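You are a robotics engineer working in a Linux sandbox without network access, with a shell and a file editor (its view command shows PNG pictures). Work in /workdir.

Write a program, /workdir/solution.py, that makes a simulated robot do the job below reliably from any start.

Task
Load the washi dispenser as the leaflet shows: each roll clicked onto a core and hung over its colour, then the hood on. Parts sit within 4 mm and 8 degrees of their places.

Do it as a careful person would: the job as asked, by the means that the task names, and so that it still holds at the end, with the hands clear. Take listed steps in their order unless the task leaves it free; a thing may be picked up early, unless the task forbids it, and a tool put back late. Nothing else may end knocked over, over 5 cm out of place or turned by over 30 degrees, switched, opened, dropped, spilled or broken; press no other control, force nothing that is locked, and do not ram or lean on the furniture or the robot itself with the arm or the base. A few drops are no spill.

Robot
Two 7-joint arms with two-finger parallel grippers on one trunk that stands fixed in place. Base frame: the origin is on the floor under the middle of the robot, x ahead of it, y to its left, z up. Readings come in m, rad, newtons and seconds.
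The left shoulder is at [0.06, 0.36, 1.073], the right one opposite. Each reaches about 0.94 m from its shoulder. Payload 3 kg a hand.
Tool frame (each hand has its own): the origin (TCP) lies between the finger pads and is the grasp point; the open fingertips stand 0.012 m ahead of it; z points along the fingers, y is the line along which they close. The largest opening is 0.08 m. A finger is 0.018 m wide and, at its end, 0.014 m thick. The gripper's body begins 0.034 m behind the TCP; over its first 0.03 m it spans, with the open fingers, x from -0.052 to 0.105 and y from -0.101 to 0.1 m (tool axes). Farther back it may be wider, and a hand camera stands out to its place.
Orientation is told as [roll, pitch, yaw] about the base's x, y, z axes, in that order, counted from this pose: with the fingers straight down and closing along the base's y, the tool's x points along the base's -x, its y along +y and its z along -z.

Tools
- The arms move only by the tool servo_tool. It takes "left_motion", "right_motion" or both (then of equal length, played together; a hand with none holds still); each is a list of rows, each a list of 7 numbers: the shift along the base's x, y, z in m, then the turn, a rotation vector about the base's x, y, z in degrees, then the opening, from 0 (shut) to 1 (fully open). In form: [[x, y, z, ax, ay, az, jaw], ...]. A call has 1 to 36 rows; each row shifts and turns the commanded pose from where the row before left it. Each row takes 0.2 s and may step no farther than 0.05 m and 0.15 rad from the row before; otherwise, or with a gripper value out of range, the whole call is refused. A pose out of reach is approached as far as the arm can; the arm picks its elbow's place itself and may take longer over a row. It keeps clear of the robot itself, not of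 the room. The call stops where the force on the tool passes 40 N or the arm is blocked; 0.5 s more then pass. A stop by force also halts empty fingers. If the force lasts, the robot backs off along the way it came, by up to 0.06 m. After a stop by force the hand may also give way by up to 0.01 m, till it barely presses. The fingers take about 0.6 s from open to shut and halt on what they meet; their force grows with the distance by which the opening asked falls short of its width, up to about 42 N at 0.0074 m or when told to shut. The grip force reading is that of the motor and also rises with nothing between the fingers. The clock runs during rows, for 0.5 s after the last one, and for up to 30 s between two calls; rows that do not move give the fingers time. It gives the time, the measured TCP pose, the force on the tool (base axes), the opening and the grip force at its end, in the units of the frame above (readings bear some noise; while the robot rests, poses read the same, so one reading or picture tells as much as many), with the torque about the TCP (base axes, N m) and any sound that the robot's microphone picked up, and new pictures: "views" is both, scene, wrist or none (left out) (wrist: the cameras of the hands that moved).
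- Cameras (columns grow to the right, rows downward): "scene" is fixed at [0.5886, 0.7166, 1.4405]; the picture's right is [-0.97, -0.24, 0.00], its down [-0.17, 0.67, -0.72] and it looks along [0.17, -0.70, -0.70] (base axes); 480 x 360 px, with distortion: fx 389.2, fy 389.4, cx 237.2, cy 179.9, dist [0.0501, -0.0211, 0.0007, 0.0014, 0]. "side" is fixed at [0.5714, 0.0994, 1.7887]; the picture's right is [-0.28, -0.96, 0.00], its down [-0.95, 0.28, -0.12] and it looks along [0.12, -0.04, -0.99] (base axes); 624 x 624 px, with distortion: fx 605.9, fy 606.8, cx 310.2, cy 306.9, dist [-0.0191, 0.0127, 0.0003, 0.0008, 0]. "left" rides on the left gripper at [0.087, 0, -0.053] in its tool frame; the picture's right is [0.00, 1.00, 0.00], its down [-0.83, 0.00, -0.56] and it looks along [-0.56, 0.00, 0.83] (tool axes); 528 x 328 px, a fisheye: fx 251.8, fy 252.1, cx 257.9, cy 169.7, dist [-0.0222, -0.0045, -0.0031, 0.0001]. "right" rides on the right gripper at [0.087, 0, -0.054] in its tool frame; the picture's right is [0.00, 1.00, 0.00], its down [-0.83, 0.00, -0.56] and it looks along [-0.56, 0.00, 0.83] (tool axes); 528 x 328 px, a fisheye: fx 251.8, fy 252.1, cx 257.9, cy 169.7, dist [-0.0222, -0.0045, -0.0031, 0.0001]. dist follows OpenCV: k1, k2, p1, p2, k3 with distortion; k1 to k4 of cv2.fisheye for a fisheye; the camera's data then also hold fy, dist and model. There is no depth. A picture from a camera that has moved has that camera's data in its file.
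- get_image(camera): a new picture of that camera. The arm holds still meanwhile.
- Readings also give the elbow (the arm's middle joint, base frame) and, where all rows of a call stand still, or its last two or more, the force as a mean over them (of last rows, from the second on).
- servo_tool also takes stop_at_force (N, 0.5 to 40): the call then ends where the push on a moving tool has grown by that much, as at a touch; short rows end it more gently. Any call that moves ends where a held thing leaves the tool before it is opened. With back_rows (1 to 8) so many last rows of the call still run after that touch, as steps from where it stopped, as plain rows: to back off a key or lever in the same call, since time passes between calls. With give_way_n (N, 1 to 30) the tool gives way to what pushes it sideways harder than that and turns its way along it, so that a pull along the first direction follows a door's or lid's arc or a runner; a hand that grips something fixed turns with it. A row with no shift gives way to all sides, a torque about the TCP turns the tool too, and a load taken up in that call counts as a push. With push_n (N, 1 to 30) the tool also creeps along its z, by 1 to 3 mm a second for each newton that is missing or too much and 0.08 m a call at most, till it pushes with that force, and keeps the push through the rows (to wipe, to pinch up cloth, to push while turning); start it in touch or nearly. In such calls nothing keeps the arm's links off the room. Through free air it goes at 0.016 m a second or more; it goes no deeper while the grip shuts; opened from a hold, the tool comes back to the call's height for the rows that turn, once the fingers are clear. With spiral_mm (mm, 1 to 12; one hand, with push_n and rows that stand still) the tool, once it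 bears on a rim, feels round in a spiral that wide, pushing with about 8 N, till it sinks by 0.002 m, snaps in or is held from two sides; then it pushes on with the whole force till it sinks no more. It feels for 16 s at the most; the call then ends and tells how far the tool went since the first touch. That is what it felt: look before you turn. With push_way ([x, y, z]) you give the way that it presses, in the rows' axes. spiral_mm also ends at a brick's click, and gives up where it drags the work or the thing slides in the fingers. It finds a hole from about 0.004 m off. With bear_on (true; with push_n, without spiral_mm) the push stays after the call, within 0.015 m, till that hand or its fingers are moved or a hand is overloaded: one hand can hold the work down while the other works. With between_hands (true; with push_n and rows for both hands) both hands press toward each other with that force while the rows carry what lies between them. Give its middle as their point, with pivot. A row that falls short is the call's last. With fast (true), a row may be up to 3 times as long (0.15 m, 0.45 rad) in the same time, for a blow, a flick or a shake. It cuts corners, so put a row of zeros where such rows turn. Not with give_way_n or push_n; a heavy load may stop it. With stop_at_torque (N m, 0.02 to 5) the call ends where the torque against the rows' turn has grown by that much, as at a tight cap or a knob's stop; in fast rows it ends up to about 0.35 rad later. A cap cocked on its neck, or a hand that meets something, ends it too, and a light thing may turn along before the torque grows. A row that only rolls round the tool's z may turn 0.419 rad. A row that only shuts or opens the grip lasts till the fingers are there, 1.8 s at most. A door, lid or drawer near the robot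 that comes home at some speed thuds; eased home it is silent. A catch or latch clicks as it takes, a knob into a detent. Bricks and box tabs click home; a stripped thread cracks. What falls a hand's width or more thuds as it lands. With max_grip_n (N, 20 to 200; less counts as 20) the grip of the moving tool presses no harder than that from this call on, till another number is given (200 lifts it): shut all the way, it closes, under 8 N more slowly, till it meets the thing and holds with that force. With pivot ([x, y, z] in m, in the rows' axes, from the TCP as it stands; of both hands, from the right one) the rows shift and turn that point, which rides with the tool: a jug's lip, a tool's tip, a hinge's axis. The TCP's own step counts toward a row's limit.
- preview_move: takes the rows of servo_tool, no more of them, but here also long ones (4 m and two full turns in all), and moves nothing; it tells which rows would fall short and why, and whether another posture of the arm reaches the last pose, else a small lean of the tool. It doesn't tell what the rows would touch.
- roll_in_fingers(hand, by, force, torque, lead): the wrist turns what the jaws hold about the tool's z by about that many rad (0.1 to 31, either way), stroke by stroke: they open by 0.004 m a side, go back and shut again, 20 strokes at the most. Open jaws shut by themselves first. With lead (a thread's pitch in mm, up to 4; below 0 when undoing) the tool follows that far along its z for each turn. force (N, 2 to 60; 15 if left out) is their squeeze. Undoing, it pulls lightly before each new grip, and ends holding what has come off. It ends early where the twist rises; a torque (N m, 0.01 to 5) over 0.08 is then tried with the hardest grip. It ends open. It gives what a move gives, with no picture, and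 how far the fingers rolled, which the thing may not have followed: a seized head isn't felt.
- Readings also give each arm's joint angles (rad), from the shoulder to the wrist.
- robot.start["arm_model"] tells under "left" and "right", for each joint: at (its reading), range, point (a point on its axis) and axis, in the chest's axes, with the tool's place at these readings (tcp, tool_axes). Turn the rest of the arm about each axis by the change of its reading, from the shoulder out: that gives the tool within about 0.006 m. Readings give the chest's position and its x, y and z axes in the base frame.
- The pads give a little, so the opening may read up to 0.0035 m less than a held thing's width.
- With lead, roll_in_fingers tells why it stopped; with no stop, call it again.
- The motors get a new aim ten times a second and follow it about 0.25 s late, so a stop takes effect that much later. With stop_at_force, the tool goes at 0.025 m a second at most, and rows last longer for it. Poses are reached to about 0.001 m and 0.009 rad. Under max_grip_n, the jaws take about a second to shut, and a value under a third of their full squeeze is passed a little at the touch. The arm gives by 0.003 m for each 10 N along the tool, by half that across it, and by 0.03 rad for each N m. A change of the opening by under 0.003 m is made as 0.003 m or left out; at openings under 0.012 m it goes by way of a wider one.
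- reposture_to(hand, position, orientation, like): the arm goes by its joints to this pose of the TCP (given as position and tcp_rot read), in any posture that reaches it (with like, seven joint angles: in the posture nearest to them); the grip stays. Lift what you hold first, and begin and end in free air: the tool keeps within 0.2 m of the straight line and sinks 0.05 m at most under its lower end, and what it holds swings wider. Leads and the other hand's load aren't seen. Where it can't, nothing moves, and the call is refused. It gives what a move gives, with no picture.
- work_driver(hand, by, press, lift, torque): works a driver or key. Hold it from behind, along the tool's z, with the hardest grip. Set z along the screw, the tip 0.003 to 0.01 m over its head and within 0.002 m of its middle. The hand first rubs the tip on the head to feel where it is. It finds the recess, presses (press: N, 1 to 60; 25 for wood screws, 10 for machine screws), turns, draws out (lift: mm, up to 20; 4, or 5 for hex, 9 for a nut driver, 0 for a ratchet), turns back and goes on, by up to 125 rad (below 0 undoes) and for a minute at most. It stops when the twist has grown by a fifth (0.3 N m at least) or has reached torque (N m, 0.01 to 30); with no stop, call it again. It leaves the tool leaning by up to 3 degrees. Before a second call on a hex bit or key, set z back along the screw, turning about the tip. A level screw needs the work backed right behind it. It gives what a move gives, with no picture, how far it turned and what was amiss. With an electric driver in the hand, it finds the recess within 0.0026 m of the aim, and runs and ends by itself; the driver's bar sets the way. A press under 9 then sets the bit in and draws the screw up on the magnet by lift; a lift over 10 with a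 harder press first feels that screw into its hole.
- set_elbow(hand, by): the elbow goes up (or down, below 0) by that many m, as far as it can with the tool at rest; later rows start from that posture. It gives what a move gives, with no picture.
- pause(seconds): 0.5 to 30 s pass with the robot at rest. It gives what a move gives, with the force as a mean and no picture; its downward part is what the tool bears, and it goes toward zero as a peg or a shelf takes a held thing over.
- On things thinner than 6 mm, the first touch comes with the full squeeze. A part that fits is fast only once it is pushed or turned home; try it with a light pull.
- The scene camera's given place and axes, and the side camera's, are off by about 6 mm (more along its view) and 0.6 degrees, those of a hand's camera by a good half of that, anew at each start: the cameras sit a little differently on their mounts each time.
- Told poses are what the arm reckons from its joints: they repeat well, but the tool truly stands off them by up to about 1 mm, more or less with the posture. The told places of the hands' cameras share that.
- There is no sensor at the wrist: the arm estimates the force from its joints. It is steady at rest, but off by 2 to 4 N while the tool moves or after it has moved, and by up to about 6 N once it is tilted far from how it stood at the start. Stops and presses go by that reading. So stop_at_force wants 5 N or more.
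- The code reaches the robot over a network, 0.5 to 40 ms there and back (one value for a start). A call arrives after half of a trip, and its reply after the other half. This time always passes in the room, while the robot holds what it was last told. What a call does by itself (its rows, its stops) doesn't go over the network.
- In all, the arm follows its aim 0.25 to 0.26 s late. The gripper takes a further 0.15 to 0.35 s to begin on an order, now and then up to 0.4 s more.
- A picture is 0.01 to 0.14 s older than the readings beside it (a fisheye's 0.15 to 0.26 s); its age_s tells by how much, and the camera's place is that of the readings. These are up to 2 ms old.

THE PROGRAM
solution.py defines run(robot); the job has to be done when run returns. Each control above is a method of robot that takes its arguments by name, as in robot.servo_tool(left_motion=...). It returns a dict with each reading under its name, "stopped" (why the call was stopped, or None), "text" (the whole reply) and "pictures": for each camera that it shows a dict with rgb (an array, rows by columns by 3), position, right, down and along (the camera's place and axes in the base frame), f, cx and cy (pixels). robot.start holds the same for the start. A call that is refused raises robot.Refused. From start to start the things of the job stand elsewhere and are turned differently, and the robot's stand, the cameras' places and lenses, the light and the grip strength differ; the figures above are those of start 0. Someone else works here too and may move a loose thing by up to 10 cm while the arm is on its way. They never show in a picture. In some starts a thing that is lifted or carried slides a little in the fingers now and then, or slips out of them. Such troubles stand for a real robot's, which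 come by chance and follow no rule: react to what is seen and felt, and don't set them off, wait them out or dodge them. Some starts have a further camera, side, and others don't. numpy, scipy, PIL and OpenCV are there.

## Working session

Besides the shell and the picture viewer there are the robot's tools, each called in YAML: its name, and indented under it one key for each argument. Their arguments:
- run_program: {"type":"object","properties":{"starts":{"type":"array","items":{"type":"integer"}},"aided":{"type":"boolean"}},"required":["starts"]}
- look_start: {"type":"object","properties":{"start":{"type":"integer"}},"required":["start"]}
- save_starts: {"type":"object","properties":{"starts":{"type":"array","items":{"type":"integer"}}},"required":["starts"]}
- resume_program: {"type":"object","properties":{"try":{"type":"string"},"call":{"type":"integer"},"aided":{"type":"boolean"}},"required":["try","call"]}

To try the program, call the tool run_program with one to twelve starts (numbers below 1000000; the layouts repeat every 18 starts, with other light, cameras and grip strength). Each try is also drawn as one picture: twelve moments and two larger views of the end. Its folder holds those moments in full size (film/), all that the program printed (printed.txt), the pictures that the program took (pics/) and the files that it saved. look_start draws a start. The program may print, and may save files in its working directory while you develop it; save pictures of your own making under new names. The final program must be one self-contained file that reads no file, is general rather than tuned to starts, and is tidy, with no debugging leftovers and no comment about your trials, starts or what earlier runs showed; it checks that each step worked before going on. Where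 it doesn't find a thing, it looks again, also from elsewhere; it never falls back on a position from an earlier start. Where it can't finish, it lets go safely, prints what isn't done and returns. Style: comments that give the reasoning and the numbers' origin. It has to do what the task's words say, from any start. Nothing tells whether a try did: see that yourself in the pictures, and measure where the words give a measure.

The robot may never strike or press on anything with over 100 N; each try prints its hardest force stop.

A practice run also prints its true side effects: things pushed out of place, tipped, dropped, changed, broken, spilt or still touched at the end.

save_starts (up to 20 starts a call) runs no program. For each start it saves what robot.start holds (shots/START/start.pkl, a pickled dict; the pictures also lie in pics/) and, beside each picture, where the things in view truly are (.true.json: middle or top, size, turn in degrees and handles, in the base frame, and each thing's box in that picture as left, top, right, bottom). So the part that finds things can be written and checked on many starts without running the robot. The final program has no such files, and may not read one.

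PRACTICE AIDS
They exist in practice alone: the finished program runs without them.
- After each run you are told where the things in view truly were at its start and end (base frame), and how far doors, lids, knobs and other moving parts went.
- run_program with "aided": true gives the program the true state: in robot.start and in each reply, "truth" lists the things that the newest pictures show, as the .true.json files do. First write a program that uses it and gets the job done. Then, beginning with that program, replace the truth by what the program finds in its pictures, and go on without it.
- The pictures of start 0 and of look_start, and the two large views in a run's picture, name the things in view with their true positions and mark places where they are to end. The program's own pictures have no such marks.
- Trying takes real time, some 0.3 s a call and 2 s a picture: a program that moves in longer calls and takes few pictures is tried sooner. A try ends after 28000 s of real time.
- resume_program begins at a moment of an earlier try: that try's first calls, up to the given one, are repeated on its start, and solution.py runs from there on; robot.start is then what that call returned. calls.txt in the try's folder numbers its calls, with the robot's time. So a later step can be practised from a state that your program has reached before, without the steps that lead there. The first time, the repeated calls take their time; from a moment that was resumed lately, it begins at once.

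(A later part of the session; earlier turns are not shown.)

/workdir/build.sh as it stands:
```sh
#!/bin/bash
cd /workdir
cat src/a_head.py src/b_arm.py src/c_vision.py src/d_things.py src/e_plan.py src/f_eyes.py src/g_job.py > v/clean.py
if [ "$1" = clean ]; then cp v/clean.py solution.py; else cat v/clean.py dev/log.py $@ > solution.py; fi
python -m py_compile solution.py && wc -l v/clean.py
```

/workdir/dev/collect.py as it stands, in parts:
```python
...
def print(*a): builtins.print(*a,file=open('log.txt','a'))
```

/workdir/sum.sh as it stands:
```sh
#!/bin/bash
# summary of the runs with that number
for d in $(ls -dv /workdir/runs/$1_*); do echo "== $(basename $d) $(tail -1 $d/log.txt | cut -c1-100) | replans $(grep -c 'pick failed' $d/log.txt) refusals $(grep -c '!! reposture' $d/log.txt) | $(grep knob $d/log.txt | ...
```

```bash
cd /workdir && ./build.sh clean && ./sum.sh 026 && cat dev/log.py | sed -n 1,140p | cut -c1-200 | head -150 && grep -n -i -E "dispenser|bring" runs/026_start865309/log.txt | cut -c1-190 | head -70
```

```text
1697 v/clean.py
== 026_start113 DONE t=604 cpu 41 views 65 | replans 1 refusals 0 |  knob [ 0.2 0.2 -2.1] ag 0.71 
34:    lower 14.4 !!!
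== 026_start77777 DONE t=847 cpu 78 views 89 | replans 6 refusals 0 |  knob [ 0.4 -0.1 -2. ] ag 0.75 
34:    lower 2.5 !!!
114:    confirm yellow roll !!! LOST ag 0.05 sight 1.00 (0.6084 -0.2057 0.7567 t0) ([0.642, -0.249, 0.756], 0)
116:    !!! missing after bring yellow roll
196:      play left 13 aim [0.6898 0.0601 0.8373] err [-3.2 -2.   0. ] F [-0.3, 1.3, 1.6] w 0.0244 ['stopped in row 11 (left hand): the held thing left the tool; the comm
197:    !!! missing after bring green roll
199:    search green roll 0.3s (0.6397 0.0661 0.7595 t177) ag 0.96 sight 1.00 ev 80 err [-1.3  0.1 -3.5] tilt 19 !!! ([0.641, 0.066, 0.763], 19)
== 026_start865309 DONE t=658 cpu 40 views 72 | replans 5 refusals 1 |  knob [ 1.6 -0.6 -1.5] ag 0.58 
33:    confirm red roll !!! LOST ag 0.03 sight 1.00 (0.5048 -0.2990 0.7565 t1) ([0.554, -0.257, 0.756], 0)
35:    !!! missing after bring red roll


# ---- development logging
def _wrap():
    import time, inspect, pickle, builtins, traceback
    out=open('log.txt','a',buffering=1)
    def log(*a): builtins.print(*a,file=out)
    np.set_printoptions(suppress=True,linewidth=200)
    S=dict(n=0,truth={},job=None,time=0,known={})
    def who(k=2): return '<'.join(f.function for f in inspect.stack()[k:k+6] if f.function not in('do','run','<listcomp>','<lambda>','<genexpr>','<module>','w','bring') and not f.function.startswith('
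    def wrap(cls,name,static=False):
        def deco(fn):
            orig=getattr(cls,name)
            def w(*a,**k): return fn(orig,*a,**k)
            setattr(cls,name,staticmethod(w) if static else w)
        return deco
    def note(reply):
        S['time']=reply.get('time',S['time'])
        for t in reply.get('truth') or []:
            if t['name']=='tape core': continue
            S['known'][t['name']]=t
    def tr(thing):
        n={'hood':'dust hood','dispenser':'washi dispenser'}.get(thing.name,thing.name.replace(' roll',' washi roll'))
        return S['truth'].get(n)
    def P(T): return '(%.4f %.4f %.4f t%.0f)'%(*T[:3,3],angle(T[:3,2],Z))
    def vs(thing,pose):
        t=tr(thing)
        if not t or pose is None: return ''
        c=apply(pose,np.array([[0,0,{'hood':-0.033,'dispenser':0.023}.get(thing.name,0)]]))[0]
        y='' if 'roll' in thing.name else ' dyaw %.1f'%((np.degrees(np.arctan2(-pose[0,1],pose[1,1]))-t['yaw'])%180-90)
        e=(c-t['centre'])*1000
        return 'err %s tilt %s%s%s'%(e.round(1),t['tilt'],y,' !!!' if np.abs(e).max()>3 else '')
    @wrap(Arm,'play')
    def _a(orig,self,poses,**k):
        aim=poses[-1]; q0=self.q; r=orig(self,poses,**k)
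        if r and len(poses)>4 and S['job'] and S['job'].scene.board is not None:
            pq=self.chain.follow(q0,poses[::2] if len(poses)%2 else poses[1::2])[0][-1]; dev=np.abs(pq-self.q).max(); job=S['job']
            m,rad=self.chain.spheres(self.q[None]); room=(clearance(m[:,:7,None],job.scene.room())-rad[:7]).min()
            if dev>0.35 or room<0.01: log('   !! posture',self.side,who(3),'dev %.2f room %.3f'%(dev,room),pq.round(2),self.q.round(2))
        x=[l for l in self.text.split('\n') if l and not l.startswith(('left','right','chest','time','stops so far','hardest'))]
        err=(self.pose-aim)[:3,3]*1000
        if x or k or np.abs(err).max()>2 or (len(poses)==1 and self.opening==0): log('      play',self.side,len(poses),*k.values(),'aim',aim[:3,3].round(4),'err',err.round(1),'F',S['F'],'w',self.width
        return r
    @wrap(Arm,'read')
    def _b(orig,self,reply): orig(self,reply); note(reply); S['F']=reply[self.side+'_ft_force']
    @wrap(Arm,'reposture')
    def _c(orig,self,goal,like):
        robot=self.robot; S['why']=None
        class R:
            Refused=robot.Refused
            def reposture_to(_,**k):
                try: return robot.reposture_to(**k)
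                except robot.Refused as e: S['why']=str(e); raise
        self.robot=R(); q=self.q; r=orig(self,goal,like); self.robot=robot
        if not r: log('   !! reposture',self.side,goal[:3,3].round(3),self.stopped,S['why'],q.round(2),like.round(2))
        return r
    @wrap(Planner,'plan')
    def _d(orig,self,thing,leans,targets,then=None):
        t=time.process_time(); p=orig(self,thing,leans,targets,then)
        f=lambda T:'(%.3f %.3f %.3f yaw %.0f th %.0f sl %.0f)'%(*T[:3,3],np.degrees(np.arctan2(-T[0,1],T[1,1])),np.degrees(np.arcsin(T[2,0])),np.degrees(np.arcsin(T[2,1])))
        if p is not None or not who().startswith('toward_bay') or abs(thing.pose[2,2])<0.9: log('PLAN t=%.0f'%S['time'],who(),thing.name,'%.1fs'%(time.process_time()-t),'none' if p is None else f'{[k 
        return p
    @wrap(Eyes,'view')
    def _e(orig,self,arm):
        class R:
            def get_image(_,camera): S['o']=robot.get_image(camera=camera); return S['o']
        robot=self.robot; self.robot=R(); v=orig(self,arm); self.robot=robot; S['n']+=1; o=S['o']; note(o)
        S['truth']={t['name']:t for t in o.get('truth') or []}; S['cores']=[t for t in o.get('truth') or [] if t['name']=='tape core']
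        log('  view',S['n'],who(),arm.side,arm.pose[:3,3].round(3))
        sc=self.scene
        pickle.dump(dict(pic=o['pictures'][arm.side],cam=arm.side,tool=arm.pose,width=arm.width,truth=o.get('truth'),tag=who(),mount=arm.mount,gains=arm.gains,
            board=sc.board,cores=sc.cores,posts=sc.posts,things={t.name:dict(vars(t)) for t in sc.things}),open(f"v{S['n']:03d}.pkl",'wb'))
        return v
    FITS=[]
    g=globals(); fit0=g['fit']
    def fit1(*a,**k):
        f=fit0(*a,**k); FITS.append(f); return f
    g['fit']=fit1
    def best(): 
        f=max(FITS,key=lambda f:f.evidence); return 'ag %.2f sight %.2f'%(f.agreement,f.sight)
    @wrap(Eyes,'confirm')
    def _f(orig,self,thing,views):
        FITS.clear(); old=thing.pose; r=orig(self,thing,views)
        log('    confirm',thing.name,r or '!!! LOST',best(),*([P(thing.pose),'moved %.1f mm %.1f deg'%(distance(old,thing.pose)*1000,angle(old[:3,2],thing.pose[:3,2])),vs(thing,thing.pose)] if r else 
        return r
    @wrap(Eyes,'search')
    def _g(orig,self,thing,views,thorough):
        t=time.process_time(); f=orig(self,thing,views,thorough)
        log('    search',thing.name,'%.1fs'%(time.process_time()-t),f and '%s ag %.2f sight %.2f ev %.0f %s'%(P(f.pose),f.agreement,f.sight,f.evidence,vs(thing,f.pose) if thorough else ''), tr(thing) 
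        return f
    @wrap(Eyes,'review')
    def _h(orig,self,view,but):
        orig(self,view,but)
        for t in self.scene.missing(): log('    !!! review lost',t.name,t.last.round(4),tr(t) and tr(t)['centre'])
    @wrap(Eyes,'calibrate')
    def _i(orig,self,edges,overview):
        r=orig(self,edges,overview); log('    calibrate',len(edges),r or '!!! FAILED',vs(self.scene.dispenser,self.scene.dispenser.pose)); return r
    @wrap(Eyes,'find_cores')
    def _j(orig,self,views):
        r=orig(self,views); log('    cores',len(r),'' if len(r)==6 else '!!!'); return r
    @wrap(Eyes,'core',True)
    def _k(orig,views,guess):
        r=orig(views,guess)
        if len(views)==1: log('    core','!!! none' if r is None else ((r-guess)[:3,3]*1000).round(1),'ag %.2f sight %.2f'%(FITS[-1].agreement,FITS[-1].sight))
        return r
    for cls in(Roll,Hood):
        @wrap(cls,'in_hand')
        def _l(orig,self,view,held):
            f=orig(self,view,held); G=view.tool@held
            log('    in_hand',self.name,'ag %.2f'%f.agreement,'slid',((f.pose-G)[:3,3]*1000).round(1),'turned %.1f'%(turn_between(G,f.pose) if self.name=='hood' else angle(G[:3,2],f.pose[:3,2])),vs(se
    @wrap(Hood,'knob',True)
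    def _m(orig,views,point):
        f=orig(views,point)
        if who().startswith('cover'): log('    knob',((f.pose[:3,3]-point)*1000).round(1),'ag %.2f'%f.agreement)
        return f
    @wrap(Job,'lower')
    def _n(orig,self,plan,put,near):
        h=orig(self,plan,put,near); log('    lower %.1f'%(h*1000),'!!!' if h>0.0025 else ''); return h
    @wrap(Job,'pick')
    def _o(orig,self,thing,plan,views):
        r=orig(self,thing,plan,views)
        if not r: log('    !! pick failed',thing.name)
        return r
    @wrap(Job,'bring')
    def _p(orig,self,thing,plan,*a,**k):
        r=orig(self,thing,plan,*a,**k)
        if not r and thing.pose is None: log('    !!! missing after bring',thing.name)
        return r
    @wrap(Job,'check_hung')
    def _q(orig,self,rolls,views):
        orig(self,rolls,views)
        for r in rolls:
            if r.pose is not None and self.scene.dispenser.pose is not None:
                b=self.scene.place(r); log('    hung',r.name,r.placed or '!!! NOT',((r.pose-b)[:3,3]@self.scene.dispenser.pose[:3,:3]*1000).round(1),'%.1f'%angle(r.pose[:3,2],b[:3,2]))
    @wrap(Job,'do')
    def _r(orig,self):
        t=time.process_time(); S['job']=self
        try: orig(self); log('DONE t=%.0f cpu %.0f views %d'%(S['time'],time.process_time()-t,S['n']))
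        except BaseException: log('!!! ENDED',traceback.format_exc()); raise
_wrap()
3:    search dispenser 0.8s (0.5339 -0.0212 0.7448 t0) ag 0.74 sight 1.00 ev 165  
35:    !!! missing after bring red roll
69:    confirm dispenser True ag 0.99 sight 0.29 (0.5402 -0.0246 0.7490 t0) moved 0.4 mm 0.0 deg err [ 0.2  0.4 -0. ] tilt 0 dyaw -0.1
73:    confirm dispenser True ag 1.00 sight 0.69 (0.5410 -0.0248 0.7491 t0) moved 0.8 mm 0.0 deg err [0.  0.2 0.1] tilt 0 dyaw -0.4
104:    confirm dispenser True ag 1.00 sight 0.33 (0.5411 -0.0249 0.7491 t0) moved 0.1 mm 0.0 deg err [0.1 0.1 0.1] tilt 0 dyaw -0.4
108:    confirm dispenser True ag 0.99 sight 0.63 (0.5411 -0.0248 0.7491 t0) moved 0.1 mm 0.0 deg err [0.1 0.2 0.1] tilt 0 dyaw -0.4
139:    confirm dispenser True ag 0.98 sight 0.37 (0.5410 -0.0243 0.7490 t0) moved 0.5 mm 0.0 deg err [-0.   0.7  0. ] tilt 0 dyaw -0.4
143:    confirm dispenser True ag 0.97 sight 0.61 (0.5412 -0.0242 0.7492 t0) moved 0.3 mm 0.0 deg err [0.2 0.8 0.2] tilt 0 dyaw -0.4
178:    confirm dispenser True ag 0.99 sight 0.37 (0.5412 -0.0244 0.7490 t0) moved 0.3 mm 0.0 deg err [ 0.2  0.6 -0. ] tilt 0 dyaw -0.4
182:    confirm dispenser True ag 0.99 sight 0.45 (0.5429 -0.0250 0.7491 t0) moved 1.8 mm 0.0 deg err [-0.1 -0.   0.1] tilt 0 dyaw 0.1
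219:    confirm dispenser True ag 0.99 sight 0.35 (0.5438 -0.0247 0.7489 t0) moved 0.9 mm 0.0 deg err [-0.2  0.3 -0.1] tilt 0 dyaw 0.2
223:    confirm dispenser True ag 0.97 sight 0.37 (0.5436 -0.0248 0.7493 t0) moved 0.4 mm 0.0 deg err [-0.4  0.2  0.3] tilt 0 dyaw 0.2
258:    confirm dispenser True ag 0.98 sight 0.29 (0.5437 -0.0246 0.7492 t0) moved 0.2 mm 0.0 deg err [-0.3  0.4  0.2] tilt 0 dyaw 0.3
262:    confirm dispenser True ag 0.96 sight 0.27 (0.5439 -0.0249 0.7487 t0) moved 0.5 mm 0.0 deg err [-0.1  0.1 -0.3] tilt 0 dyaw 0.2
267:    confirm dispenser True ag 0.96 sight 0.39 (0.5439 -0.0248 0.7490 t0) moved 0.2 mm 0.0 deg err [-0.1  0.2 -0. ] tilt 0 dyaw 0.2
290:    confirm dispenser True ag 0.99 sight 0.35 (0.5433 -0.0253 0.7488 t0) moved 0.8 mm 0.0 deg err [-0.7 -0.3 -0.2] tilt 0 dyaw 0.4
```

```bash
cd /workdir && sed -n '168,184p;205,225p;280,300p' runs/026_start865309/log.txt | cut -c1-230; echo; sed -n '26,40p' runs/026_start113/log.txt | cut -c1-230
```

```text
    in_hand green roll ag 0.96 slid [ 0.5 -0.3 -0.1] turned 1.1 err [-0.1  0.3  0.9] tilt 91
      play left 1 6 aim [ 0.4388 -0.1271  0.7691] err [-0.6 -0.3  4.4] F [-0.1, 1.8, 3.2] w 0.0428 ['stopped in row 1 (left hand): the force on the tool changed by as much as was asked; the c'] 
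    lower 0.4 
PLAN t=396 toward_bay<advance green roll 0.1s ACROSS left cost 0.2 (0.438 -0.126 0.774 yaw -91 th -0 sl -0) -> (0.541 -0.040 0.790 yaw -90 th -0 sl 0) h 0.838
  view 46 pick left [ 0.439 -0.125  0.83 ]
    confirm green roll True ag 0.85 sight 1.00 (0.4386 -0.1249 0.7716 t89) moved 0.8 mm 0.7 deg err [0.6 0.1 0.6] tilt 90
      play left 1 12 aim [ 0.4386 -0.1248  0.7746] err [-0.   0.1  0.1] F [0.4, 2.1, 0.2] w 0.0636  
      play left 1 aim [ 0.4386 -0.1248  0.7746] err [-0.   0.1 -0.3] F [0.5, 2.5, 0.8] w 0.0426  
  view 47 toward_bay<advance left [ 0.541 -0.04   0.837]
    in_hand green roll ag 0.97 slid [ 0.1  0.2 -1.1] turned 1.2 err [0.3 1.2 0.5] tilt 90
    confirm dispenser True ag 0.99 sight 0.37 (0.5412 -0.0244 0.7490 t0) moved 0.3 mm 0.0 deg err [ 0.2  0.6 -0. ] tilt 0 dyaw -0.4
      play left 2 6 aim [ 0.541  -0.0401  0.7862] err [ 0.4 -0.1  4. ] F [-0.1, 2.9, 1.6] w 0.0424 ['heard: pop', 'stopped in row 2 (left hand): the force on the tool changed by as much as was asked; the c'] 
    lower -0.0 
  view 48 toward_bay<advance left [ 0.541 -0.04   0.846]
    confirm dispenser True ag 0.99 sight 0.45 (0.5429 -0.0250 0.7491 t0) moved 1.8 mm 0.0 deg err [-0.1 -0.   0.1] tilt 0 dyaw 0.1
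    confirm green roll True ag 0.98 sight 0.79 (0.5424 -0.0413 0.7860 t87) moved 1.5 mm 3.0 deg err [ 0.4 -0.3 -0. ] tilt 90
    hung green roll True [-0.5 -0.7 -0.5] 3.1
      play right 1 aim [0.4893 0.294  0.7915] err [ 0.6 -0.3 -0. ] F [-3.8, 0.0, 2.1] w 0.0428  
   !! posture right move<carry<set_down dev 0.05 room 0.009 [-0.93  0.82  1.22  2.66  0.64  0.03  1.03] [-0.92  0.81  1.23  2.66  0.69  0.04  1.  ]
  view 53 set_down<toward_bay right [ 0.439 -0.128  0.822]
    in_hand blue roll ag 0.99 slid [-0.2 -0.7  0.9] turned 0.4 err [ 0.7 -0.8  0.5] tilt 90
      play right 1 6 aim [ 0.4386 -0.1267  0.7681] err [-0.2 -1.1  4.5] F [-2.1, 2.0, 2.2] w 0.0428 ['stopped in row 1 (right hand): the force on the tool changed by as much as was asked; the '] 
    lower 0.5 
PLAN t=480 toward_bay<advance blue roll 0.1s ACROSS left cost 0.1 (0.439 -0.126 0.774 yaw -90 th 0 sl -0) -> (0.543 -0.072 0.790 yaw -90 th -0 sl -0) h 0.838
   !! reposture right [ 0.3  -0.36  1.3 ] None it found no way there; nothing moved [-1.4   0.51  1.78  2.71  0.73  0.35  1.23] [ 0.03 -0.91 -0.01  2.23 -0.01  1.82  0.02]
  view 54 pick left [ 0.439 -0.127  0.829]
    confirm blue roll True ag 0.90 sight 1.00 (0.4386 -0.1250 0.7709 t90) moved 1.6 mm 0.3 deg err [ 0.6  0.  -0.1] tilt 90
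      play left 1 12 aim [ 0.4386 -0.125   0.7739] err [-0.3 -0.4 -0.2] F [-0.4, 1.1, -0.7] w 0.0636  
      play left 1 aim [ 0.4386 -0.125   0.7739] err [-0.3 -0.5 -0.1] F [-0.1, 1.4, -0.6] w 0.0426  
  view 55 toward_bay<advance left [ 0.542 -0.072  0.838]
    in_hand blue roll ag 0.96 slid [-0.1 -0.3  0.1] turned 1.0 err [-0.3  0.4  0.9] tilt 90
    confirm dispenser True ag 0.99 sight 0.35 (0.5438 -0.0247 0.7489 t0) moved 0.9 mm 0.0 deg err [-0.2  0.3 -0.1] tilt 0 dyaw 0.2
      play left 2 6 aim [ 0.5437 -0.0717  0.7851] err [-0.   0.2  4. ] F [-0.7, 0.6, -1.0] w 0.0426 ['stopped in row 2 (left hand): the force on the tool changed by as much as was asked; the c'] 
    lower 0.0 
  view 56 toward_bay<advance left [ 0.543 -0.072  0.844]
    confirm dispenser True ag 0.97 sight 0.37 (0.5436 -0.0248 0.7493 t0) moved 0.4 mm 0.0 deg err [-0.4  0.2  0.3] tilt 0 dyaw 0.2
    confirm blue roll True ag 1.00 sight 0.70 (0.5436 -0.0720 0.7859 t90) moved 0.9 mm 0.2 deg err [ 0.6 -1.  -0.1] tilt 90
    hung blue roll True [-0.3 -0.4 -0.8] 0.1
  view 67 look<look_around<cover left [ 0.713 -0.093  0.888]
  view 68 look<look_around<cover left [ 0.684 -0.13   0.888]
    confirm hood True ag 0.81 sight 0.95 (0.7397 -0.1123 0.8159 t8) moved 0.8 mm 0.3 deg err [ 0.   0.7 -0.8] tilt 8 dyaw 0.0
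PLAN t=621 cover hood 0.3s BY_KNOB right cost 2.3 (0.740 -0.112 0.819 yaw -1 th -4 sl -0) -> (0.543 -0.025 0.832 yaw 0 th -12 sl 0) h 0.897
  view 69 pick right [ 0.739 -0.113  0.875]
    confirm hood True ag 0.83 sight 0.97 (0.7397 -0.1125 0.8157 t8) moved 0.2 mm 0.1 deg err [-0.1  0.5 -0.9] tilt 8 dyaw -0.0
      play right 1 12 aim [ 0.7395 -0.1125  0.8191] err [ 0.2 -0.6  0.2] F [-2.4, 1.4, 1.7] w 0.046  
      play right 1 aim [ 0.7395 -0.1125  0.8191] err [ 0.2 -0.5  0.2] F [-2.3, 2.1, 1.4] w 0.0192  
  view 70 cover right [ 0.543 -0.025  0.896]
    in_hand hood ag 0.62 slid [-0.1 -0.3 -5.6] turned 0.6 err [-0.8  0.5 -0.7] tilt 0 dyaw 0.6
    confirm dispenser True ag 0.99 sight 0.35 (0.5433 -0.0253 0.7488 t0) moved 0.8 mm 0.0 deg err [-0.7 -0.3 -0.2] tilt 0 dyaw 0.4
      play right 3 6 aim [ 0.5427 -0.0255  0.8334] err [ 0.9 -0.5  4. ] F [-1.9, 0.4, -0.1] w 0.0188 ['stopped in row 3 (right hand): the force on the tool changed by as much as was asked; the '] 
    lower -0.0 
  view 71 look<look_around<cover right [ 0.522 -0.007  0.915]
  view 72 look<look_around<cover right [ 0.519 -0.04   0.915]
    knob [ 1.6 -0.6 -1.5] ag 0.58
DONE t=658 cpu 40 views 72

  view 15 pick right [ 0.63  -0.137  0.81 ]
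    confirm red roll True ag 0.89 sight 1.00 (0.6286 -0.1369 0.7485 t1) moved 0.8 mm 3.1 deg err [-0.4  0.1  1.5] tilt 0
      play right 1 12 aim [ 0.6286 -0.1369  0.755 ] err [-0.1 -0.   0.2] F [1.3, -1.6, 3.5] w 0.0639  
      play right 1 aim [ 0.6286 -0.1369  0.755 ] err [0.  0.1 0.5] F [0.8, -1.2, 2.8] w 0.0408  
  view 16 give_core<toward_core right [0.479 0.141 0.845]
    in_hand red roll ag 1.00 slid [-0.   0.5  0.6] turned 1.4 err [0.2 0.7 1. ] tilt 1
    core [ 0.3 -0.4  0. ] ag 0.86 sight 0.82
      play right 1 6 aim [0.4801 0.1405 0.7928] err [ 0.6  0.6 18.4] F [1.2, -0.8, 1.2] w 0.0428 ['stopped in row 1 (right hand): the force on the tool changed by as much as was asked; the '] 
    lower 14.4 !!!
      play right 2 25 [0, 0, -1] 4 aim [0.4807 0.1411 0.8112] err [ -0.5  -3.8 -13.4] F [0.9, -0.6, 1.9] w 0.0428 ['the right tool went since the first touch: [-0.0005, -0.0038, -0.0005]', 'heard: snap', 'stopped in row 2 (right h
PLAN t=88 toward_bay<advance red roll 4.1s HALF_WAY left cost 5.7 (0.482 0.137 0.794 yaw 160 th -45 sl -1) -> (0.317 0.154 0.773 yaw -135 th 45 sl -0) h 0.841
  view 17 pick left [0.482 0.138 0.848]
    confirm red roll True ag 0.89 sight 1.00 (0.4803 0.1368 0.7897 t1) moved 2.1 mm 0.4 deg err [ 0.3 -1.2 -0.3] tilt 0
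      play left 1 12 aim [0.4823 0.1361 0.7918] err [-0.1 -0.1 -0.4] F [1.7, 0.2, 0.3] w 0.0639  
      play left 1 aim [0.4823 0.1361 0.7918] err [0.1 0.  0.1] F [2.0, 0.6, 0.6] w 0.0428  
```

```bash
cd /workdir && cmp solution.py v/final_candidate1.py && echo "clean file in place"; python3 - <<'EOF'
for d in ('025_start113','026_start113'):
    L=[l.split() for l in open(f'runs/{d}/calls.txt')]
    segs=[];cur=[];t0=0
    for n,t,_,name in L:
        if name=='get_image':
            segs.append((int(n),len(cur),cur));cur=[]
        else: cur.append(round(float(t)-t0,1))
        t0=float(t)
    print(d,[s[1] for s in segs])
    if d.startswith('025'):
        for s in segs:
            if s[1]>=9: print('  ',s)
EOF
grep -E "play (left|right) [0-9]+ (23|28|33|37) " runs/026_start113/log.txt | cut -c1-200
```

```text
clean file in place
025_start113 [2, 0, 3, 1, 1, 1, 1, 1, 3, 1, 1, 1, 1, 1, 1, 4, 12, 4, 10, 4, 5, 4, 4, 10, 4, 8, 4, 5, 3, 4, 11, 4, 10, 4, 5, 3, 1, 4, 12, 4, 8, 4, 5, 3, 4, 11, 4, 6, 1, 4, 5, 1, 4, 8, 4, 6, 4, 5, 1, 1, 1, 1, 3, 4, 6, 1]
   (52, 12, [1.5, 1.7, 1.3, 0.7, 1.8, 1.0, 1.3, 5.4, 2.9, 1.6, 4.8, 1.7])
   (68, 10, [1.6, 1.4, 1.3, 1.1, 1.3, 2.0, 2.0, 1.2, 2.6, 1.7])
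   (100, 10, [1.5, 1.7, 1.2, 0.7, 1.4, 1.4, 1.3, 2.5, 4.3, 1.7])
   (146, 11, [1.5, 1.7, 1.5, 0.7, 1.3, 1.1, 1.3, 3.8, 2.0, 2.0, 1.7])
   (162, 10, [1.6, 1.3, 1.6, 1.1, 1.3, 2.0, 2.3, 1.2, 3.2, 1.7])
   (197, 12, [1.5, 1.6, 1.5, 0.7, 1.4, 1.1, 1.3, 6.2, 3.2, 1.2, 4.8, 1.7])
   (243, 11, [1.6, 1.2, 7.0, 1.3, 1.1, 1.4, 2.2, 3.4, 1.2, 4.4, 1.8])
026_start113 [2, 0, 3, 1, 1, 1, 1, 1, 3, 1, 1, 1, 1, 1, 1, 4, 11, 4, 10, 4, 5, 4, 4, 10, 4, 8, 4, 5, 3, 4, 11, 4, 10, 4, 5, 3, 1, 4, 12, 4, 8, 4, 5, 3, 4, 12, 4, 6, 4, 5, 1, 4, 8, 4, 6, 4, 5, 1, 1, 1, 1, 3, 4, 6, 1]
      play left 1 23 aim [0.3891 0.1388 0.7791] err [ 0.6 -0.4 17.5] F [0.8, -0.7, 2.1] w 0.0432 ['heard: snap', 'stopped in row 1 (left hand): the force on the tool changed by as much as was asked; t
      play right 1 23 aim [0.3894 0.2161 0.7803] err [ 0.1  0.4 17.4] F [1.8, -0.3, 2.8] w 0.0432 ['heard: snap', 'stopped in row 1 (right hand): the force on the tool changed by as much as was asked;
      play right 1 23 aim [0.4794 0.2156 0.7796] err [ 0.2  0.5 12.4] F [2.2, 0.0, 3.0] w 0.0435 ['heard: snap', 'stopped in row 1 (right hand): the force on the tool changed by as much as was asked; 
      play right 1 23 aim [0.3898 0.2942 0.779 ] err [ 0.2  0.9 13.5] F [0.8, -0.1, 4.1] w 0.0432 ['heard: snap', 'stopped in row 1 (right hand): the force on the tool changed by as much as was asked;
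      play left 1 23 aim [0.4782 0.294  0.7801] err [ 0.5  0.2 17.2] F [0.7, 0.0, 3.0] w 0.0432 ['heard: snap', 'stopped in row 1 (left hand): the force on the tool changed by as much as was asked; th
```

```bash
cd /workdir && cat > solution.py <<'EOF'
def run(robot):
    print([l for l in robot.start["text"].split("\n") if not l.startswith(("chest",)) and "joint" not in l and "elbow" not in l and "torque" not in l])
EOF
sed -n '40,51p' runs/025_start113/calls.txt | tr '\n' ';'
```

```text
40 75.3 s servo_tool;41 77.0 s servo_tool;42 78.3 s servo_tool;43 79.0 s servo_tool;44 80.8 s servo_tool;45 81.8 s servo_tool;46 83.1 s servo_tool;47 88.5 s servo_tool;48 91.4 s reposture_to;49 93.0 s servo_tool;50 97.8 s reposture_to;51 99.5 s servo_tool;
```

resume_program:
  try: "025_start113"
  call: 44

```text
start 113: the program ran to its end; ended at 81 s after 0 calls; force stops 0; side effects: none; picture: runs/027_start113/film.png
truly, at the start (base frame, m): tape core middle [0.39, 0.14, 0.79], turned 90.0 degrees; tape core middle [0.39, 0.218, 0.79], turned 90.0 degrees; tape core middle [0.39, 0.296, 0.79], turned 90.0 degrees; tape core middle [0.48, 0.14, 0.79], turned 90.0 degrees; tape core middle [0.48, 0.218, 0.79], turned 90.0 degrees; tape core middle [0.48, 0.296, 0.79], turned 90.0 degrees; dust hood middle [0.55, -0.025, 0.788], turned -90.0 degrees; red washi roll middle [0.629, -0.137, 0.747], turned 22.0 degrees; orange washi roll middle [0.322, -0.006, 0.756], turned -174.0 degrees; yellow washi roll middle [0.351, -0.092, 0.756], turned 40.0 degrees; green washi roll middle [0.48, -0.346, 0.756], turned 90.0 degrees; blue washi roll middle [0.345, -0.165, 0.756], turned 0.0 degrees; purple washi roll middle [0.35, 0.074, 0.756], turned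 -53.0 degrees; washi dispenser middle [0.44, -0.025, 0.772], turned -90.0 degrees; loading board middle [0.44, -0.025, 0.76], turned -90.0 degrees; dispenser leaflet middle [0.822, -0.019, 0.873], turned -96.0 degrees
truly, at the end (base frame, m): tape core middle [0.39, 0.14, 0.79], turned 90.0 degrees; tape core middle [0.39, 0.218, 0.79], turned 90.0 degrees; tape core middle [0.39, 0.296, 0.79], turned 90.0 degrees; tape core middle [0.48, 0.14, 0.79], turned 89.0 degrees; tape core middle [0.48, 0.218, 0.79], turned 90.0 degrees; tape core middle [0.48, 0.296, 0.79], turned 90.0 degrees; dust hood middle [0.55, -0.025, 0.788], turned -90.0 degrees; red washi roll middle [0.48, 0.14, 0.79], turned 61.0 degrees; orange washi roll middle [0.322, -0.006, 0.756], turned -174.0 degrees; yellow washi roll middle [0.351, -0.092, 0.756], turned 40.0 degrees; green washi roll middle [0.48, -0.346, 0.756], turned 90.0 degrees; blue washi roll middle [0.345, -0.165, 0.756], turned 0.0 degrees; purple washi roll middle [0.35, 0.074, 0.756], turned -53.0 degrees; loading board middle [0.44, -0.025, 0.76], turned -90.0 degrees; washi dispenser middle [0.44, -0.025, 0.772], turned -90.0 degrees; dispenser leaflet middle [0.822, -0.019, 0.873], turned -96.0 degrees
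['time: 80.8', 'left_position: [0.3002, 0.3598, 1.2998]', 'left_tcp_rot: [-0.002, 0.004, 0.002]', 'left_ft_force: [-1.0, -1.0, 1.1]', 'left_mean force: [-1.03, -1.12, 0.98]', 'left_grip_width: 0.0799', 'left_gripper_force: 0.0', 'right_position: [0.4794, 0.1393, 0.7979]', 'right_tcp_rot: [0.0, -0.023, 0.867]', 'right_ft_force: [1.1, 0.2, 1.3]', 'right_mean force: [1.38, 0.63, 1.59]', 'right_grip_width: 0.0449', 'right_gripper_force: 0.1']
```

resume_program:
  try: "025_start113"
  call: 42

```text
start 113: the program ran to its end; ended at 78 s after 0 calls; force stops 0; side effects: washi roll0 is still touched; picture: runs/028_start113/film.png
truly, at the start (base frame, m): tape core middle [0.39, 0.14, 0.79], turned 90.0 degrees; tape core middle [0.39, 0.218, 0.79], turned 90.0 degrees; tape core middle [0.39, 0.296, 0.79], turned 90.0 degrees; tape core middle [0.48, 0.14, 0.79], turned 90.0 degrees; tape core middle [0.48, 0.218, 0.79], turned 90.0 degrees; tape core middle [0.48, 0.296, 0.79], turned 90.0 degrees; dust hood middle [0.55, -0.025, 0.788], turned -90.0 degrees; red washi roll middle [0.629, -0.137, 0.747], turned 22.0 degrees; orange washi roll middle [0.322, -0.006, 0.756], turned -174.0 degrees; yellow washi roll middle [0.351, -0.092, 0.756], turned 40.0 degrees; green washi roll middle [0.48, -0.346, 0.756], turned 90.0 degrees; blue washi roll middle [0.345, -0.165, 0.756], turned 0.0 degrees; purple washi roll middle [0.35, 0.074, 0.756], turned -53.0 degrees; washi dispenser middle [0.44, -0.025, 0.772], turned -90.0 degrees; loading board middle [0.44, -0.025, 0.76], turned -90.0 degrees; dispenser leaflet middle [0.822, -0.019, 0.873], turned -96.0 degrees
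truly, at the end (base frame, m): tape core middle [0.39, 0.14, 0.79], turned 90.0 degrees; tape core middle [0.39, 0.218, 0.79], turned 90.0 degrees; tape core middle [0.39, 0.296, 0.79], turned 90.0 degrees; tape core middle [0.48, 0.141, 0.79], turned 90.0 degrees; tape core middle [0.48, 0.218, 0.79], turned 90.0 degrees; tape core middle [0.48, 0.296, 0.79], turned 90.0 degrees; dust hood middle [0.55, -0.025, 0.788], turned -90.0 degrees; red washi roll middle [0.48, 0.141, 0.79], turned 62.0 degrees; orange washi roll middle [0.322, -0.006, 0.756], turned -174.0 degrees; yellow washi roll middle [0.351, -0.092, 0.756], turned 40.0 degrees; green washi roll middle [0.48, -0.346, 0.756], turned 90.0 degrees; blue washi roll middle [0.345, -0.165, 0.756], turned 0.0 degrees; purple washi roll middle [0.35, 0.074, 0.756], turned -53.0 degrees; loading board middle [0.44, -0.025, 0.76], turned -90.0 degrees; washi dispenser middle [0.44, -0.025, 0.772], turned -90.0 degrees; dispenser leaflet middle [0.822, -0.019, 0.873], turned -96.0 degrees
['time: 78.3', 'left_position: [0.3001, 0.3599, 1.2998]', 'left_tcp_rot: [-0.002, 0.004, 0.002]', 'left_ft_force: [-1.1, -1.0, 1.0]', 'left_grip_width: 0.0799', 'left_gripper_force: 0.1', 'right_position: [0.48, 0.1407, 0.7976]', 'right_tcp_rot: [0.0, -0.019, 0.878]', 'right_ft_force: [0.4, 0.6, 3.4]', 'right_grip_width: 0.0425', 'right_gripper_force: 30.9', 'heard: snap', "stopped in row 1 (right hand): the force on the tool changed by as much as was asked; the commanded pose now lies on the row's line, as far along as the tool got"]
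```

resume_program:
  try: "025_start113"
  call: 137

```text
start 113: the program ran to its end; ended at 251 s after 0 calls; force stops 0; side effects: washi roll2 is still touched; picture: runs/029_start113/film.png
truly, at the start (base frame, m): tape core middle [0.39, 0.14, 0.79], turned 90.0 degrees; tape core middle [0.39, 0.218, 0.79], turned 90.0 degrees; tape core middle [0.39, 0.296, 0.79], turned 90.0 degrees; tape core middle [0.48, 0.14, 0.79], turned 90.0 degrees; tape core middle [0.48, 0.218, 0.79], turned 90.0 degrees; tape core middle [0.48, 0.296, 0.79], turned 90.0 degrees; dust hood middle [0.55, -0.025, 0.788], turned -90.0 degrees; red washi roll middle [0.629, -0.137, 0.747], turned 22.0 degrees; orange washi roll middle [0.322, -0.006, 0.756], turned -174.0 degrees; yellow washi roll middle [0.351, -0.092, 0.756], turned 40.0 degrees; green washi roll middle [0.48, -0.346, 0.756], turned 90.0 degrees; blue washi roll middle [0.345, -0.165, 0.756], turned 0.0 degrees; purple washi roll middle [0.35, 0.074, 0.756], turned -53.0 degrees; washi dispenser middle [0.44, -0.025, 0.772], turned -90.0 degrees; loading board middle [0.44, -0.025, 0.76], turned -90.0 degrees; dispenser leaflet middle [0.822, -0.019, 0.873], turned -96.0 degrees
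truly, at the end (base frame, m): tape core middle [0.44, 0.021, 0.786], turned 0.0 degrees; tape core middle [0.39, 0.218, 0.79], turned 91.0 degrees; tape core middle [0.39, 0.296, 0.79], turned 90.0 degrees; tape core middle [0.48, 0.218, 0.79], turned 90.0 degrees; tape core middle [0.48, 0.296, 0.79], turned 90.0 degrees; dust hood middle [0.55, -0.025, 0.788], turned -90.0 degrees; orange washi roll middle [0.44, 0.021, 0.786], turned 0.0 degrees; yellow washi roll middle [0.39, 0.218, 0.79], turned 70.0 degrees; green washi roll middle [0.48, -0.346, 0.756], turned 90.0 degrees; blue washi roll middle [0.345, -0.165, 0.756], turned 0.0 degrees; purple washi roll middle [0.35, 0.074, 0.756], turned -53.0 degrees; loading board middle [0.44, -0.025, 0.76], turned -90.0 degrees; washi dispenser middle [0.44, -0.025, 0.772], turned -90.0 degrees
['time: 250.7', 'left_position: [0.3001, 0.36, 1.3001]', 'left_tcp_rot: [0.002, 0.0, -0.004]', 'left_ft_force: [0.5, 1.0, 0.8]', 'left_grip_width: 0.0636', 'left_gripper_force: 0.1', 'right_position: [0.3901, 0.2182, 0.7923]', 'right_tcp_rot: [-0.005, -0.025, 1.224]', 'right_ft_force: [1.5, -0.9, 2.6]', 'right_grip_width: 0.0432', 'right_gripper_force: 30.9', 'heard: snap', "stopped in row 1 (right hand): the force on the tool changed by as much as was asked; the commanded pose now lies on the row's line, as far along as the tool got"]
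```

```bash
cd /workdir && python3 - <<'EOF'
out={}
for d in ('025_start113','026_start113'):
    L=[l.split() for l in open(f'runs/{d}/calls.txt')]
    segs=[];cur=[];t0=0;first=1
    for n,t,_,name in L:
        if name=='get_image':
            segs.append((first,cur));cur=[];first=int(n)+1
        else: cur.append(('R' if name[0]=='r' else '')+'%.1f'%(float(t)-t0))
        t0=float(t)
    out[d]=segs
a,b=out.values()
del a[49]
for i,(s,t) in enumerate(zip(a,b)):
    if i>15 and len(s[1])>3:
        f=lambda c:[float(x.strip('R')) for x in c]
        if len(s[1])!=len(t[1]) or max(abs(x-y) for x,y in zip(f(s[1]),f(t[1])))>0.45: print(s[0],' '.join(s[1]),' | ',' '.join(t[1]))
EOF
```

```text
40 1.5 1.7 1.3 0.7 1.8 1.0 1.3 5.4 R2.9 1.6 R4.8 1.7  |  1.5 1.2 8.3 1.4 0.9 1.3 5.8 R2.9 1.5 R4.8 1.7
152 1.6 1.3 1.6 1.1 1.3 2.0 R2.3 1.2 R3.2 1.7  |  1.5 1.4 1.4 1.3 1.3 2.1 R3.9 1.2 R3.0 1.7
185 1.5 1.6 1.5 0.7 1.4 1.1 1.3 6.2 R3.2 1.2 R4.8 1.7  |  1.5 1.7 1.7 0.8 1.9 0.9 1.3 4.5 R3.2 1.2 R4.8 1.7
232 1.6 1.2 7.0 1.3 1.1 1.4 2.2 R3.4 1.2 R4.4 1.8  |  1.5 1.6 1.5 0.7 1.8 1.2 1.3 2.1 R3.4 1.2 R4.4 1.7
320 2.0 1.5 1.1 3.0  |  2.1 1.6 1.6 2.9
```

resume_program:
  try: "025_start113"
  call: 234

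```text
start 113: the program ran to its end; ended at 434 s after 0 calls; force stops 1, the hardest at 40 N; side effects: washi roll4 is still touched; picture: runs/030_start113/film.png
truly, at the start (base frame, m): tape core middle [0.39, 0.14, 0.79], turned 90.0 degrees; tape core middle [0.39, 0.218, 0.79], turned 90.0 degrees; tape core middle [0.39, 0.296, 0.79], turned 90.0 degrees; tape core middle [0.48, 0.14, 0.79], turned 90.0 degrees; tape core middle [0.48, 0.218, 0.79], turned 90.0 degrees; tape core middle [0.48, 0.296, 0.79], turned 90.0 degrees; dust hood middle [0.55, -0.025, 0.788], turned -90.0 degrees; red washi roll middle [0.629, -0.137, 0.747], turned 22.0 degrees; orange washi roll middle [0.322, -0.006, 0.756], turned -174.0 degrees; yellow washi roll middle [0.351, -0.092, 0.756], turned 40.0 degrees; green washi roll middle [0.48, -0.346, 0.756], turned 90.0 degrees; blue washi roll middle [0.345, -0.165, 0.756], turned 0.0 degrees; purple washi roll middle [0.35, 0.074, 0.756], turned -53.0 degrees; washi dispenser middle [0.44, -0.025, 0.772], turned -90.0 degrees; loading board middle [0.44, -0.025, 0.76], turned -90.0 degrees; dispenser leaflet middle [0.822, -0.019, 0.873], turned -96.0 degrees
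truly, at the end (base frame, m): tape core middle [0.44, 0.02, 0.786], turned 0.0 degrees; tape core middle [0.44, -0.01, 0.786], turned 1.0 degrees; tape core middle [0.39, 0.294, 0.79], turned 92.0 degrees; tape core middle [0.44, 0.052, 0.786], turned -180.0 degrees; tape core middle [0.44, -0.042, 0.786], turned 180.0 degrees; tape core middle [0.48, 0.295, 0.79], turned 90.0 degrees; dust hood middle [0.55, -0.026, 0.788], turned -90.0 degrees; red washi roll middle [0.44, 0.052, 0.786], turned -180.0 degrees; orange washi roll middle [0.44, 0.02, 0.786], turned 0.0 degrees; yellow washi roll middle [0.44, -0.01, 0.786], turned 1.0 degrees; green washi roll middle [0.44, -0.042, 0.786], turned 0.0 degrees; blue washi roll middle [0.39, 0.294, 0.79], turned 8.0 degrees; purple washi roll middle [0.35, 0.073, 0.756], turned -53.0 degrees; loading board middle [0.44, -0.026, 0.76], turned -90.0 degrees; washi dispenser middle [0.44, -0.026, 0.772], turned -90.0 degrees
['time: 434.2', 'left_position: [0.2997, 0.3603, 1.2998]', 'left_tcp_rot: [-0.004, 0.002, 0.002]', 'left_ft_force: [0.7, -0.6, 1.4]', 'left_mean force: [0.44, -1.03, 0.9]', 'left_grip_width: 0.0636', 'left_gripper_force: 0.0', 'right_position: [0.3895, 0.2929, 0.7975]', 'right_tcp_rot: [0.019, -0.051, 1.567]', 'right_ft_force: [1.0, 1.1, 2.5]', 'right_mean force: [0.89, -1.31, 8.31]', 'right_grip_width: 0.0428', 'right_gripper_force: 31.3', 'the right tool went since the first touch: [-0.0008, -0.0037, -0.0009]', 'heard: snap', 'stops so far: 1, the hardest at 40 N', 'stopped in row 2 (right hand): it sank and bears again, or is held from two sides; the commanded pose is now the measured one']
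```

```bash
cd /workdir && cat > solution.py <<'EOF'
def run(robot):
    print([l for l in robot.start["text"].split("\n") if not l.startswith(("chest", "left_", "right_"))])
EOF
python3 - <<'EOF'
L=[l.split() for l in open('/workdir/runs/025_start113/calls.txt')]
cur=[];t0=0;first=1
for n,t,_,name in L:
    if name=='get_image':
        if first>230: print(first,' '.join(cur))
        cur=[];first=int(n)+1
    else: cur.append(('R' if name[0]=='r' else '')+'%.1f'%(float(t)-t0))
    t0=float(t)
EOF
grep -h -B3 -A1 "since the first touch" runs/0{14,17,18,20,22,23,26}_*/log.txt | grep -E "lower|since" | sed -E 's/aim.*err/err/; s/.stopped in row.*//' | cut -c1-210 | head -40; grep -h "play .* 23 aim" runs/0{14,17}_*/log.txt | wc -l
```

```text
232 1.6 1.2 7.0 1.3 1.1 1.4 2.2 R3.4 1.2 R4.4 1.8
244 1.4 1.5 1.7 6.3
249 1.5 1.4 1.4 1.1 1.3 3.3
256 1.7
258 1.5 1.5 1.6 2.9
263 1.5 2.3 1.3 1.1 1.3
269 3.8
271 1.4 1.5 1.6 4.6
276 1.5 1.7 1.3 0.7 1.4 0.9 1.3 6.9
285 1.3 1.5 1.8 6.6
290 1.5 1.4 1.2 0.9 1.4 3.1
297 1.5 1.5 1.8 2.9
302 1.3 2.3 1.6 0.9 1.3
308 3.9
310 4.1
312 4.9
314 4.1
316 2.3 R2.8 6.7
320 2.0 1.5 1.1 3.0
325 1.7 3.5 1.3 1.1 1.3 2.9
332 4.1
    lower 13.7 !!!
      play left 2 25 [0, 0, -1] 4 err [ -1.6  -0.4 -13.4] F [-2.4, 1.2, -2.6] w 0.0426 ['the left tool went since the first touch: [-0.0022, -0.0003, -0.0007]', 'heard: snap', 
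    lower 14.9 !!!
      play left 2 25 [0, 0, -1] 4 err [  1.9   2.  -14.7] F [0.2, 0.3, -1.2] w 0.0426 ['the left tool went since the first touch: [0.001, 0.0018, -0.0008]', 'heard: snap', 
    lower 15.4 !!!
      play right 2 25 [0, 0, -1] 4 err [  1.8   1.5 -15.6] F [-0.8, -1.1, 0.9] w 0.0429 ['the right tool went since the first touch: [0.0007, 0.0004, -0.0151]', 'heard: snap', 
    lower 12.8 !!!
      play right 2 25 [0, 0, -1] 4 err [  3.6   2.6 -14.8] F [0.4, 2.2, 1.3] w 0.043 ['the right tool went since the first touch: [0.0027, 0.0027, -0.0145]', 'heard: snap', 
    lower 15.1 !!!
      play right 2 25 [0, 0, -1] 4 err [ -1.9  -1.6 -14. ] F [-1.5, 0.6, 0.9] w 0.043 ['the right tool went since the first touch: [-0.0025, -0.0019, -0.0027]', 'heard: snap', 
    lower 14.0 !!!
      play left 2 25 [0, 0, -1] 4 err [  1.7   1.3 -17.7] F [-0.2, 0.2, -3.7] w 0.0428 ['the left tool went since the first touch: [0.0011, 0.002, -0.0048]', 'heard: snap', 
    lower 13.9 !!!
      play left 2 25 [0, 0, -1] 4 err [ -0.6  -0.5 -13.6] F [0.9, -1.8, -0.9] w 0.0432 ['the left tool went since the first touch: [-0.0009, -0.0007, -0.001]', 'heard: snap', 'hardest press of base, trunk or ar
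    lower 6.9 !!!
      play left 2 25 [0, 0, -1] 4 err [-4.1 -0.4 -6.5] F [0.1, 0.7, -0.1] w 0.0429 ['the left tool went since the first touch: [-0.0041, -0.0002, -0.0009]', 'heard: snap', 
    lower 5.6 !!!
      play right 2 25 [0, 0, -1] 4 err [-1.2 -2.6 -1.5] F [-1.0, -0.8, 1.5] w 0.0422 ['the right tool went since the first touch: [-0.0015, -0.0029, -0.0009]', 'heard: snap', 
    lower 14.2 !!!
      play left 2 25 [0, 0, -1] 4 err [ -1.1   0.4 -14. ] F [1.6, 0.9, 1.5] w 0.0433 ['the left tool went since the first touch: [-0.0011, 0.0006, -0.0028]', 'heard: snap', 
    lower 14.1 !!!
      play right 2 25 [0, 0, -1] 4 err [  2.3   2.8 -15.3] F [-4.3, -0.8, 4.1] w 0.0432 ['the right tool went since the first touch: [0.0023, 0.0024, -0.0148]', 'heard: snap', 
    lower 12.9 !!!
      play right 2 25 [0, 0, -1] 4 err [ -0.2  -0.6 -13.1] F [-0.1, 1.1, 0.1] w 0.0428 ['the right tool went since the first touch: [-0.0009, -0.001, -0.0014]', 'heard: snap', 
    lower 14.3 !!!
      play right 2 25 [0, 0, -1] 4 err [  1.3   1.  -14.5] F [1.6, 1.5, -0.3] w 0.043 ['the right tool went since the first touch: [0.0006, 0.0005, -0.0137]', 'heard: snap', 
    lower 14.4 !!!
      play right 2 25 [0, 0, -1] 4 err [ -0.5  -3.8 -13.4] F [0.9, -0.6, 1.9] w 0.0428 ['the right tool went since the first touch: [-0.0005, -0.0038, -0.0005]', 'heard: snap', 
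112
```

```bash
cd /workdir && grep -l "hardest press of base" runs/0{14,17,18,20,22,23,26}_*/log.txt; grep -h -o "hardest press of base[^']*" runs/0{14,17,18,20,22,23,26}_*/log.txt | sort | uniq -c
```

```text
runs/018_start5/log.txt
    258 hardest press of base, trunk or arm so far: 31 N
```

resume_program:
  try: "025_start113"
  call: 278

```text
start 113: the program ran to its end; ended at 506 s after 0 calls; force stops 1, the hardest at 40 N; side effects: washi roll5 is still touched; picture: runs/031_start113/film.png
truly, at the start (base frame, m): tape core middle [0.39, 0.14, 0.79], turned 90.0 degrees; tape core middle [0.39, 0.218, 0.79], turned 90.0 degrees; tape core middle [0.39, 0.296, 0.79], turned 90.0 degrees; tape core middle [0.48, 0.14, 0.79], turned 90.0 degrees; tape core middle [0.48, 0.218, 0.79], turned 90.0 degrees; tape core middle [0.48, 0.296, 0.79], turned 90.0 degrees; dust hood middle [0.55, -0.025, 0.788], turned -90.0 degrees; red washi roll middle [0.629, -0.137, 0.747], turned 22.0 degrees; orange washi roll middle [0.322, -0.006, 0.756], turned -174.0 degrees; yellow washi roll middle [0.351, -0.092, 0.756], turned 40.0 degrees; green washi roll middle [0.48, -0.346, 0.756], turned 90.0 degrees; blue washi roll middle [0.345, -0.165, 0.756], turned 0.0 degrees; purple washi roll middle [0.35, 0.074, 0.756], turned -53.0 degrees; washi dispenser middle [0.44, -0.025, 0.772], turned -90.0 degrees; loading board middle [0.44, -0.025, 0.76], turned -90.0 degrees; dispenser leaflet middle [0.822, -0.019, 0.873], turned -96.0 degrees
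truly, at the end (base frame, m): tape core middle [0.44, -0.01, 0.786], turned 1.0 degrees; tape core middle [0.44, -0.042, 0.786], turned 180.0 degrees; dust hood middle [0.55, -0.026, 0.788], turned -90.0 degrees; red washi roll middle [0.44, 0.052, 0.786], turned -180.0 degrees; orange washi roll middle [0.44, 0.02, 0.786], turned 0.0 degrees; yellow washi roll middle [0.44, -0.01, 0.786], turned 1.0 degrees; green washi roll middle [0.44, -0.042, 0.786], turned 0.0 degrees; blue washi roll middle [0.44, -0.073, 0.786], turned 0.0 degrees; purple washi roll middle [0.48, 0.295, 0.79], turned -15.0 degrees; loading board middle [0.44, -0.026, 0.76], turned -90.0 degrees; washi dispenser middle [0.44, -0.026, 0.772], turned -90.0 degrees; ink pad block middle [0.56, 0.722, 0.752], turned -90.0 degrees
['time: 506.0', "left joints allow a turn about the tool's z of: [4.363, -2.967]", 'heard: snap', 'stops so far: 2, the hardest at 40 N', 'stopped in row 1 (left hand): the force on the tool passed its limit at 40 N (the readings are from after the stop); the commanded pose is now the measured one']
```

```bash
cd /workdir && ./build.sh clean && cmp solution.py v/final_candidate1.py && echo "clean file in place"
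```

```text
1697 v/clean.py
clean file in place
```

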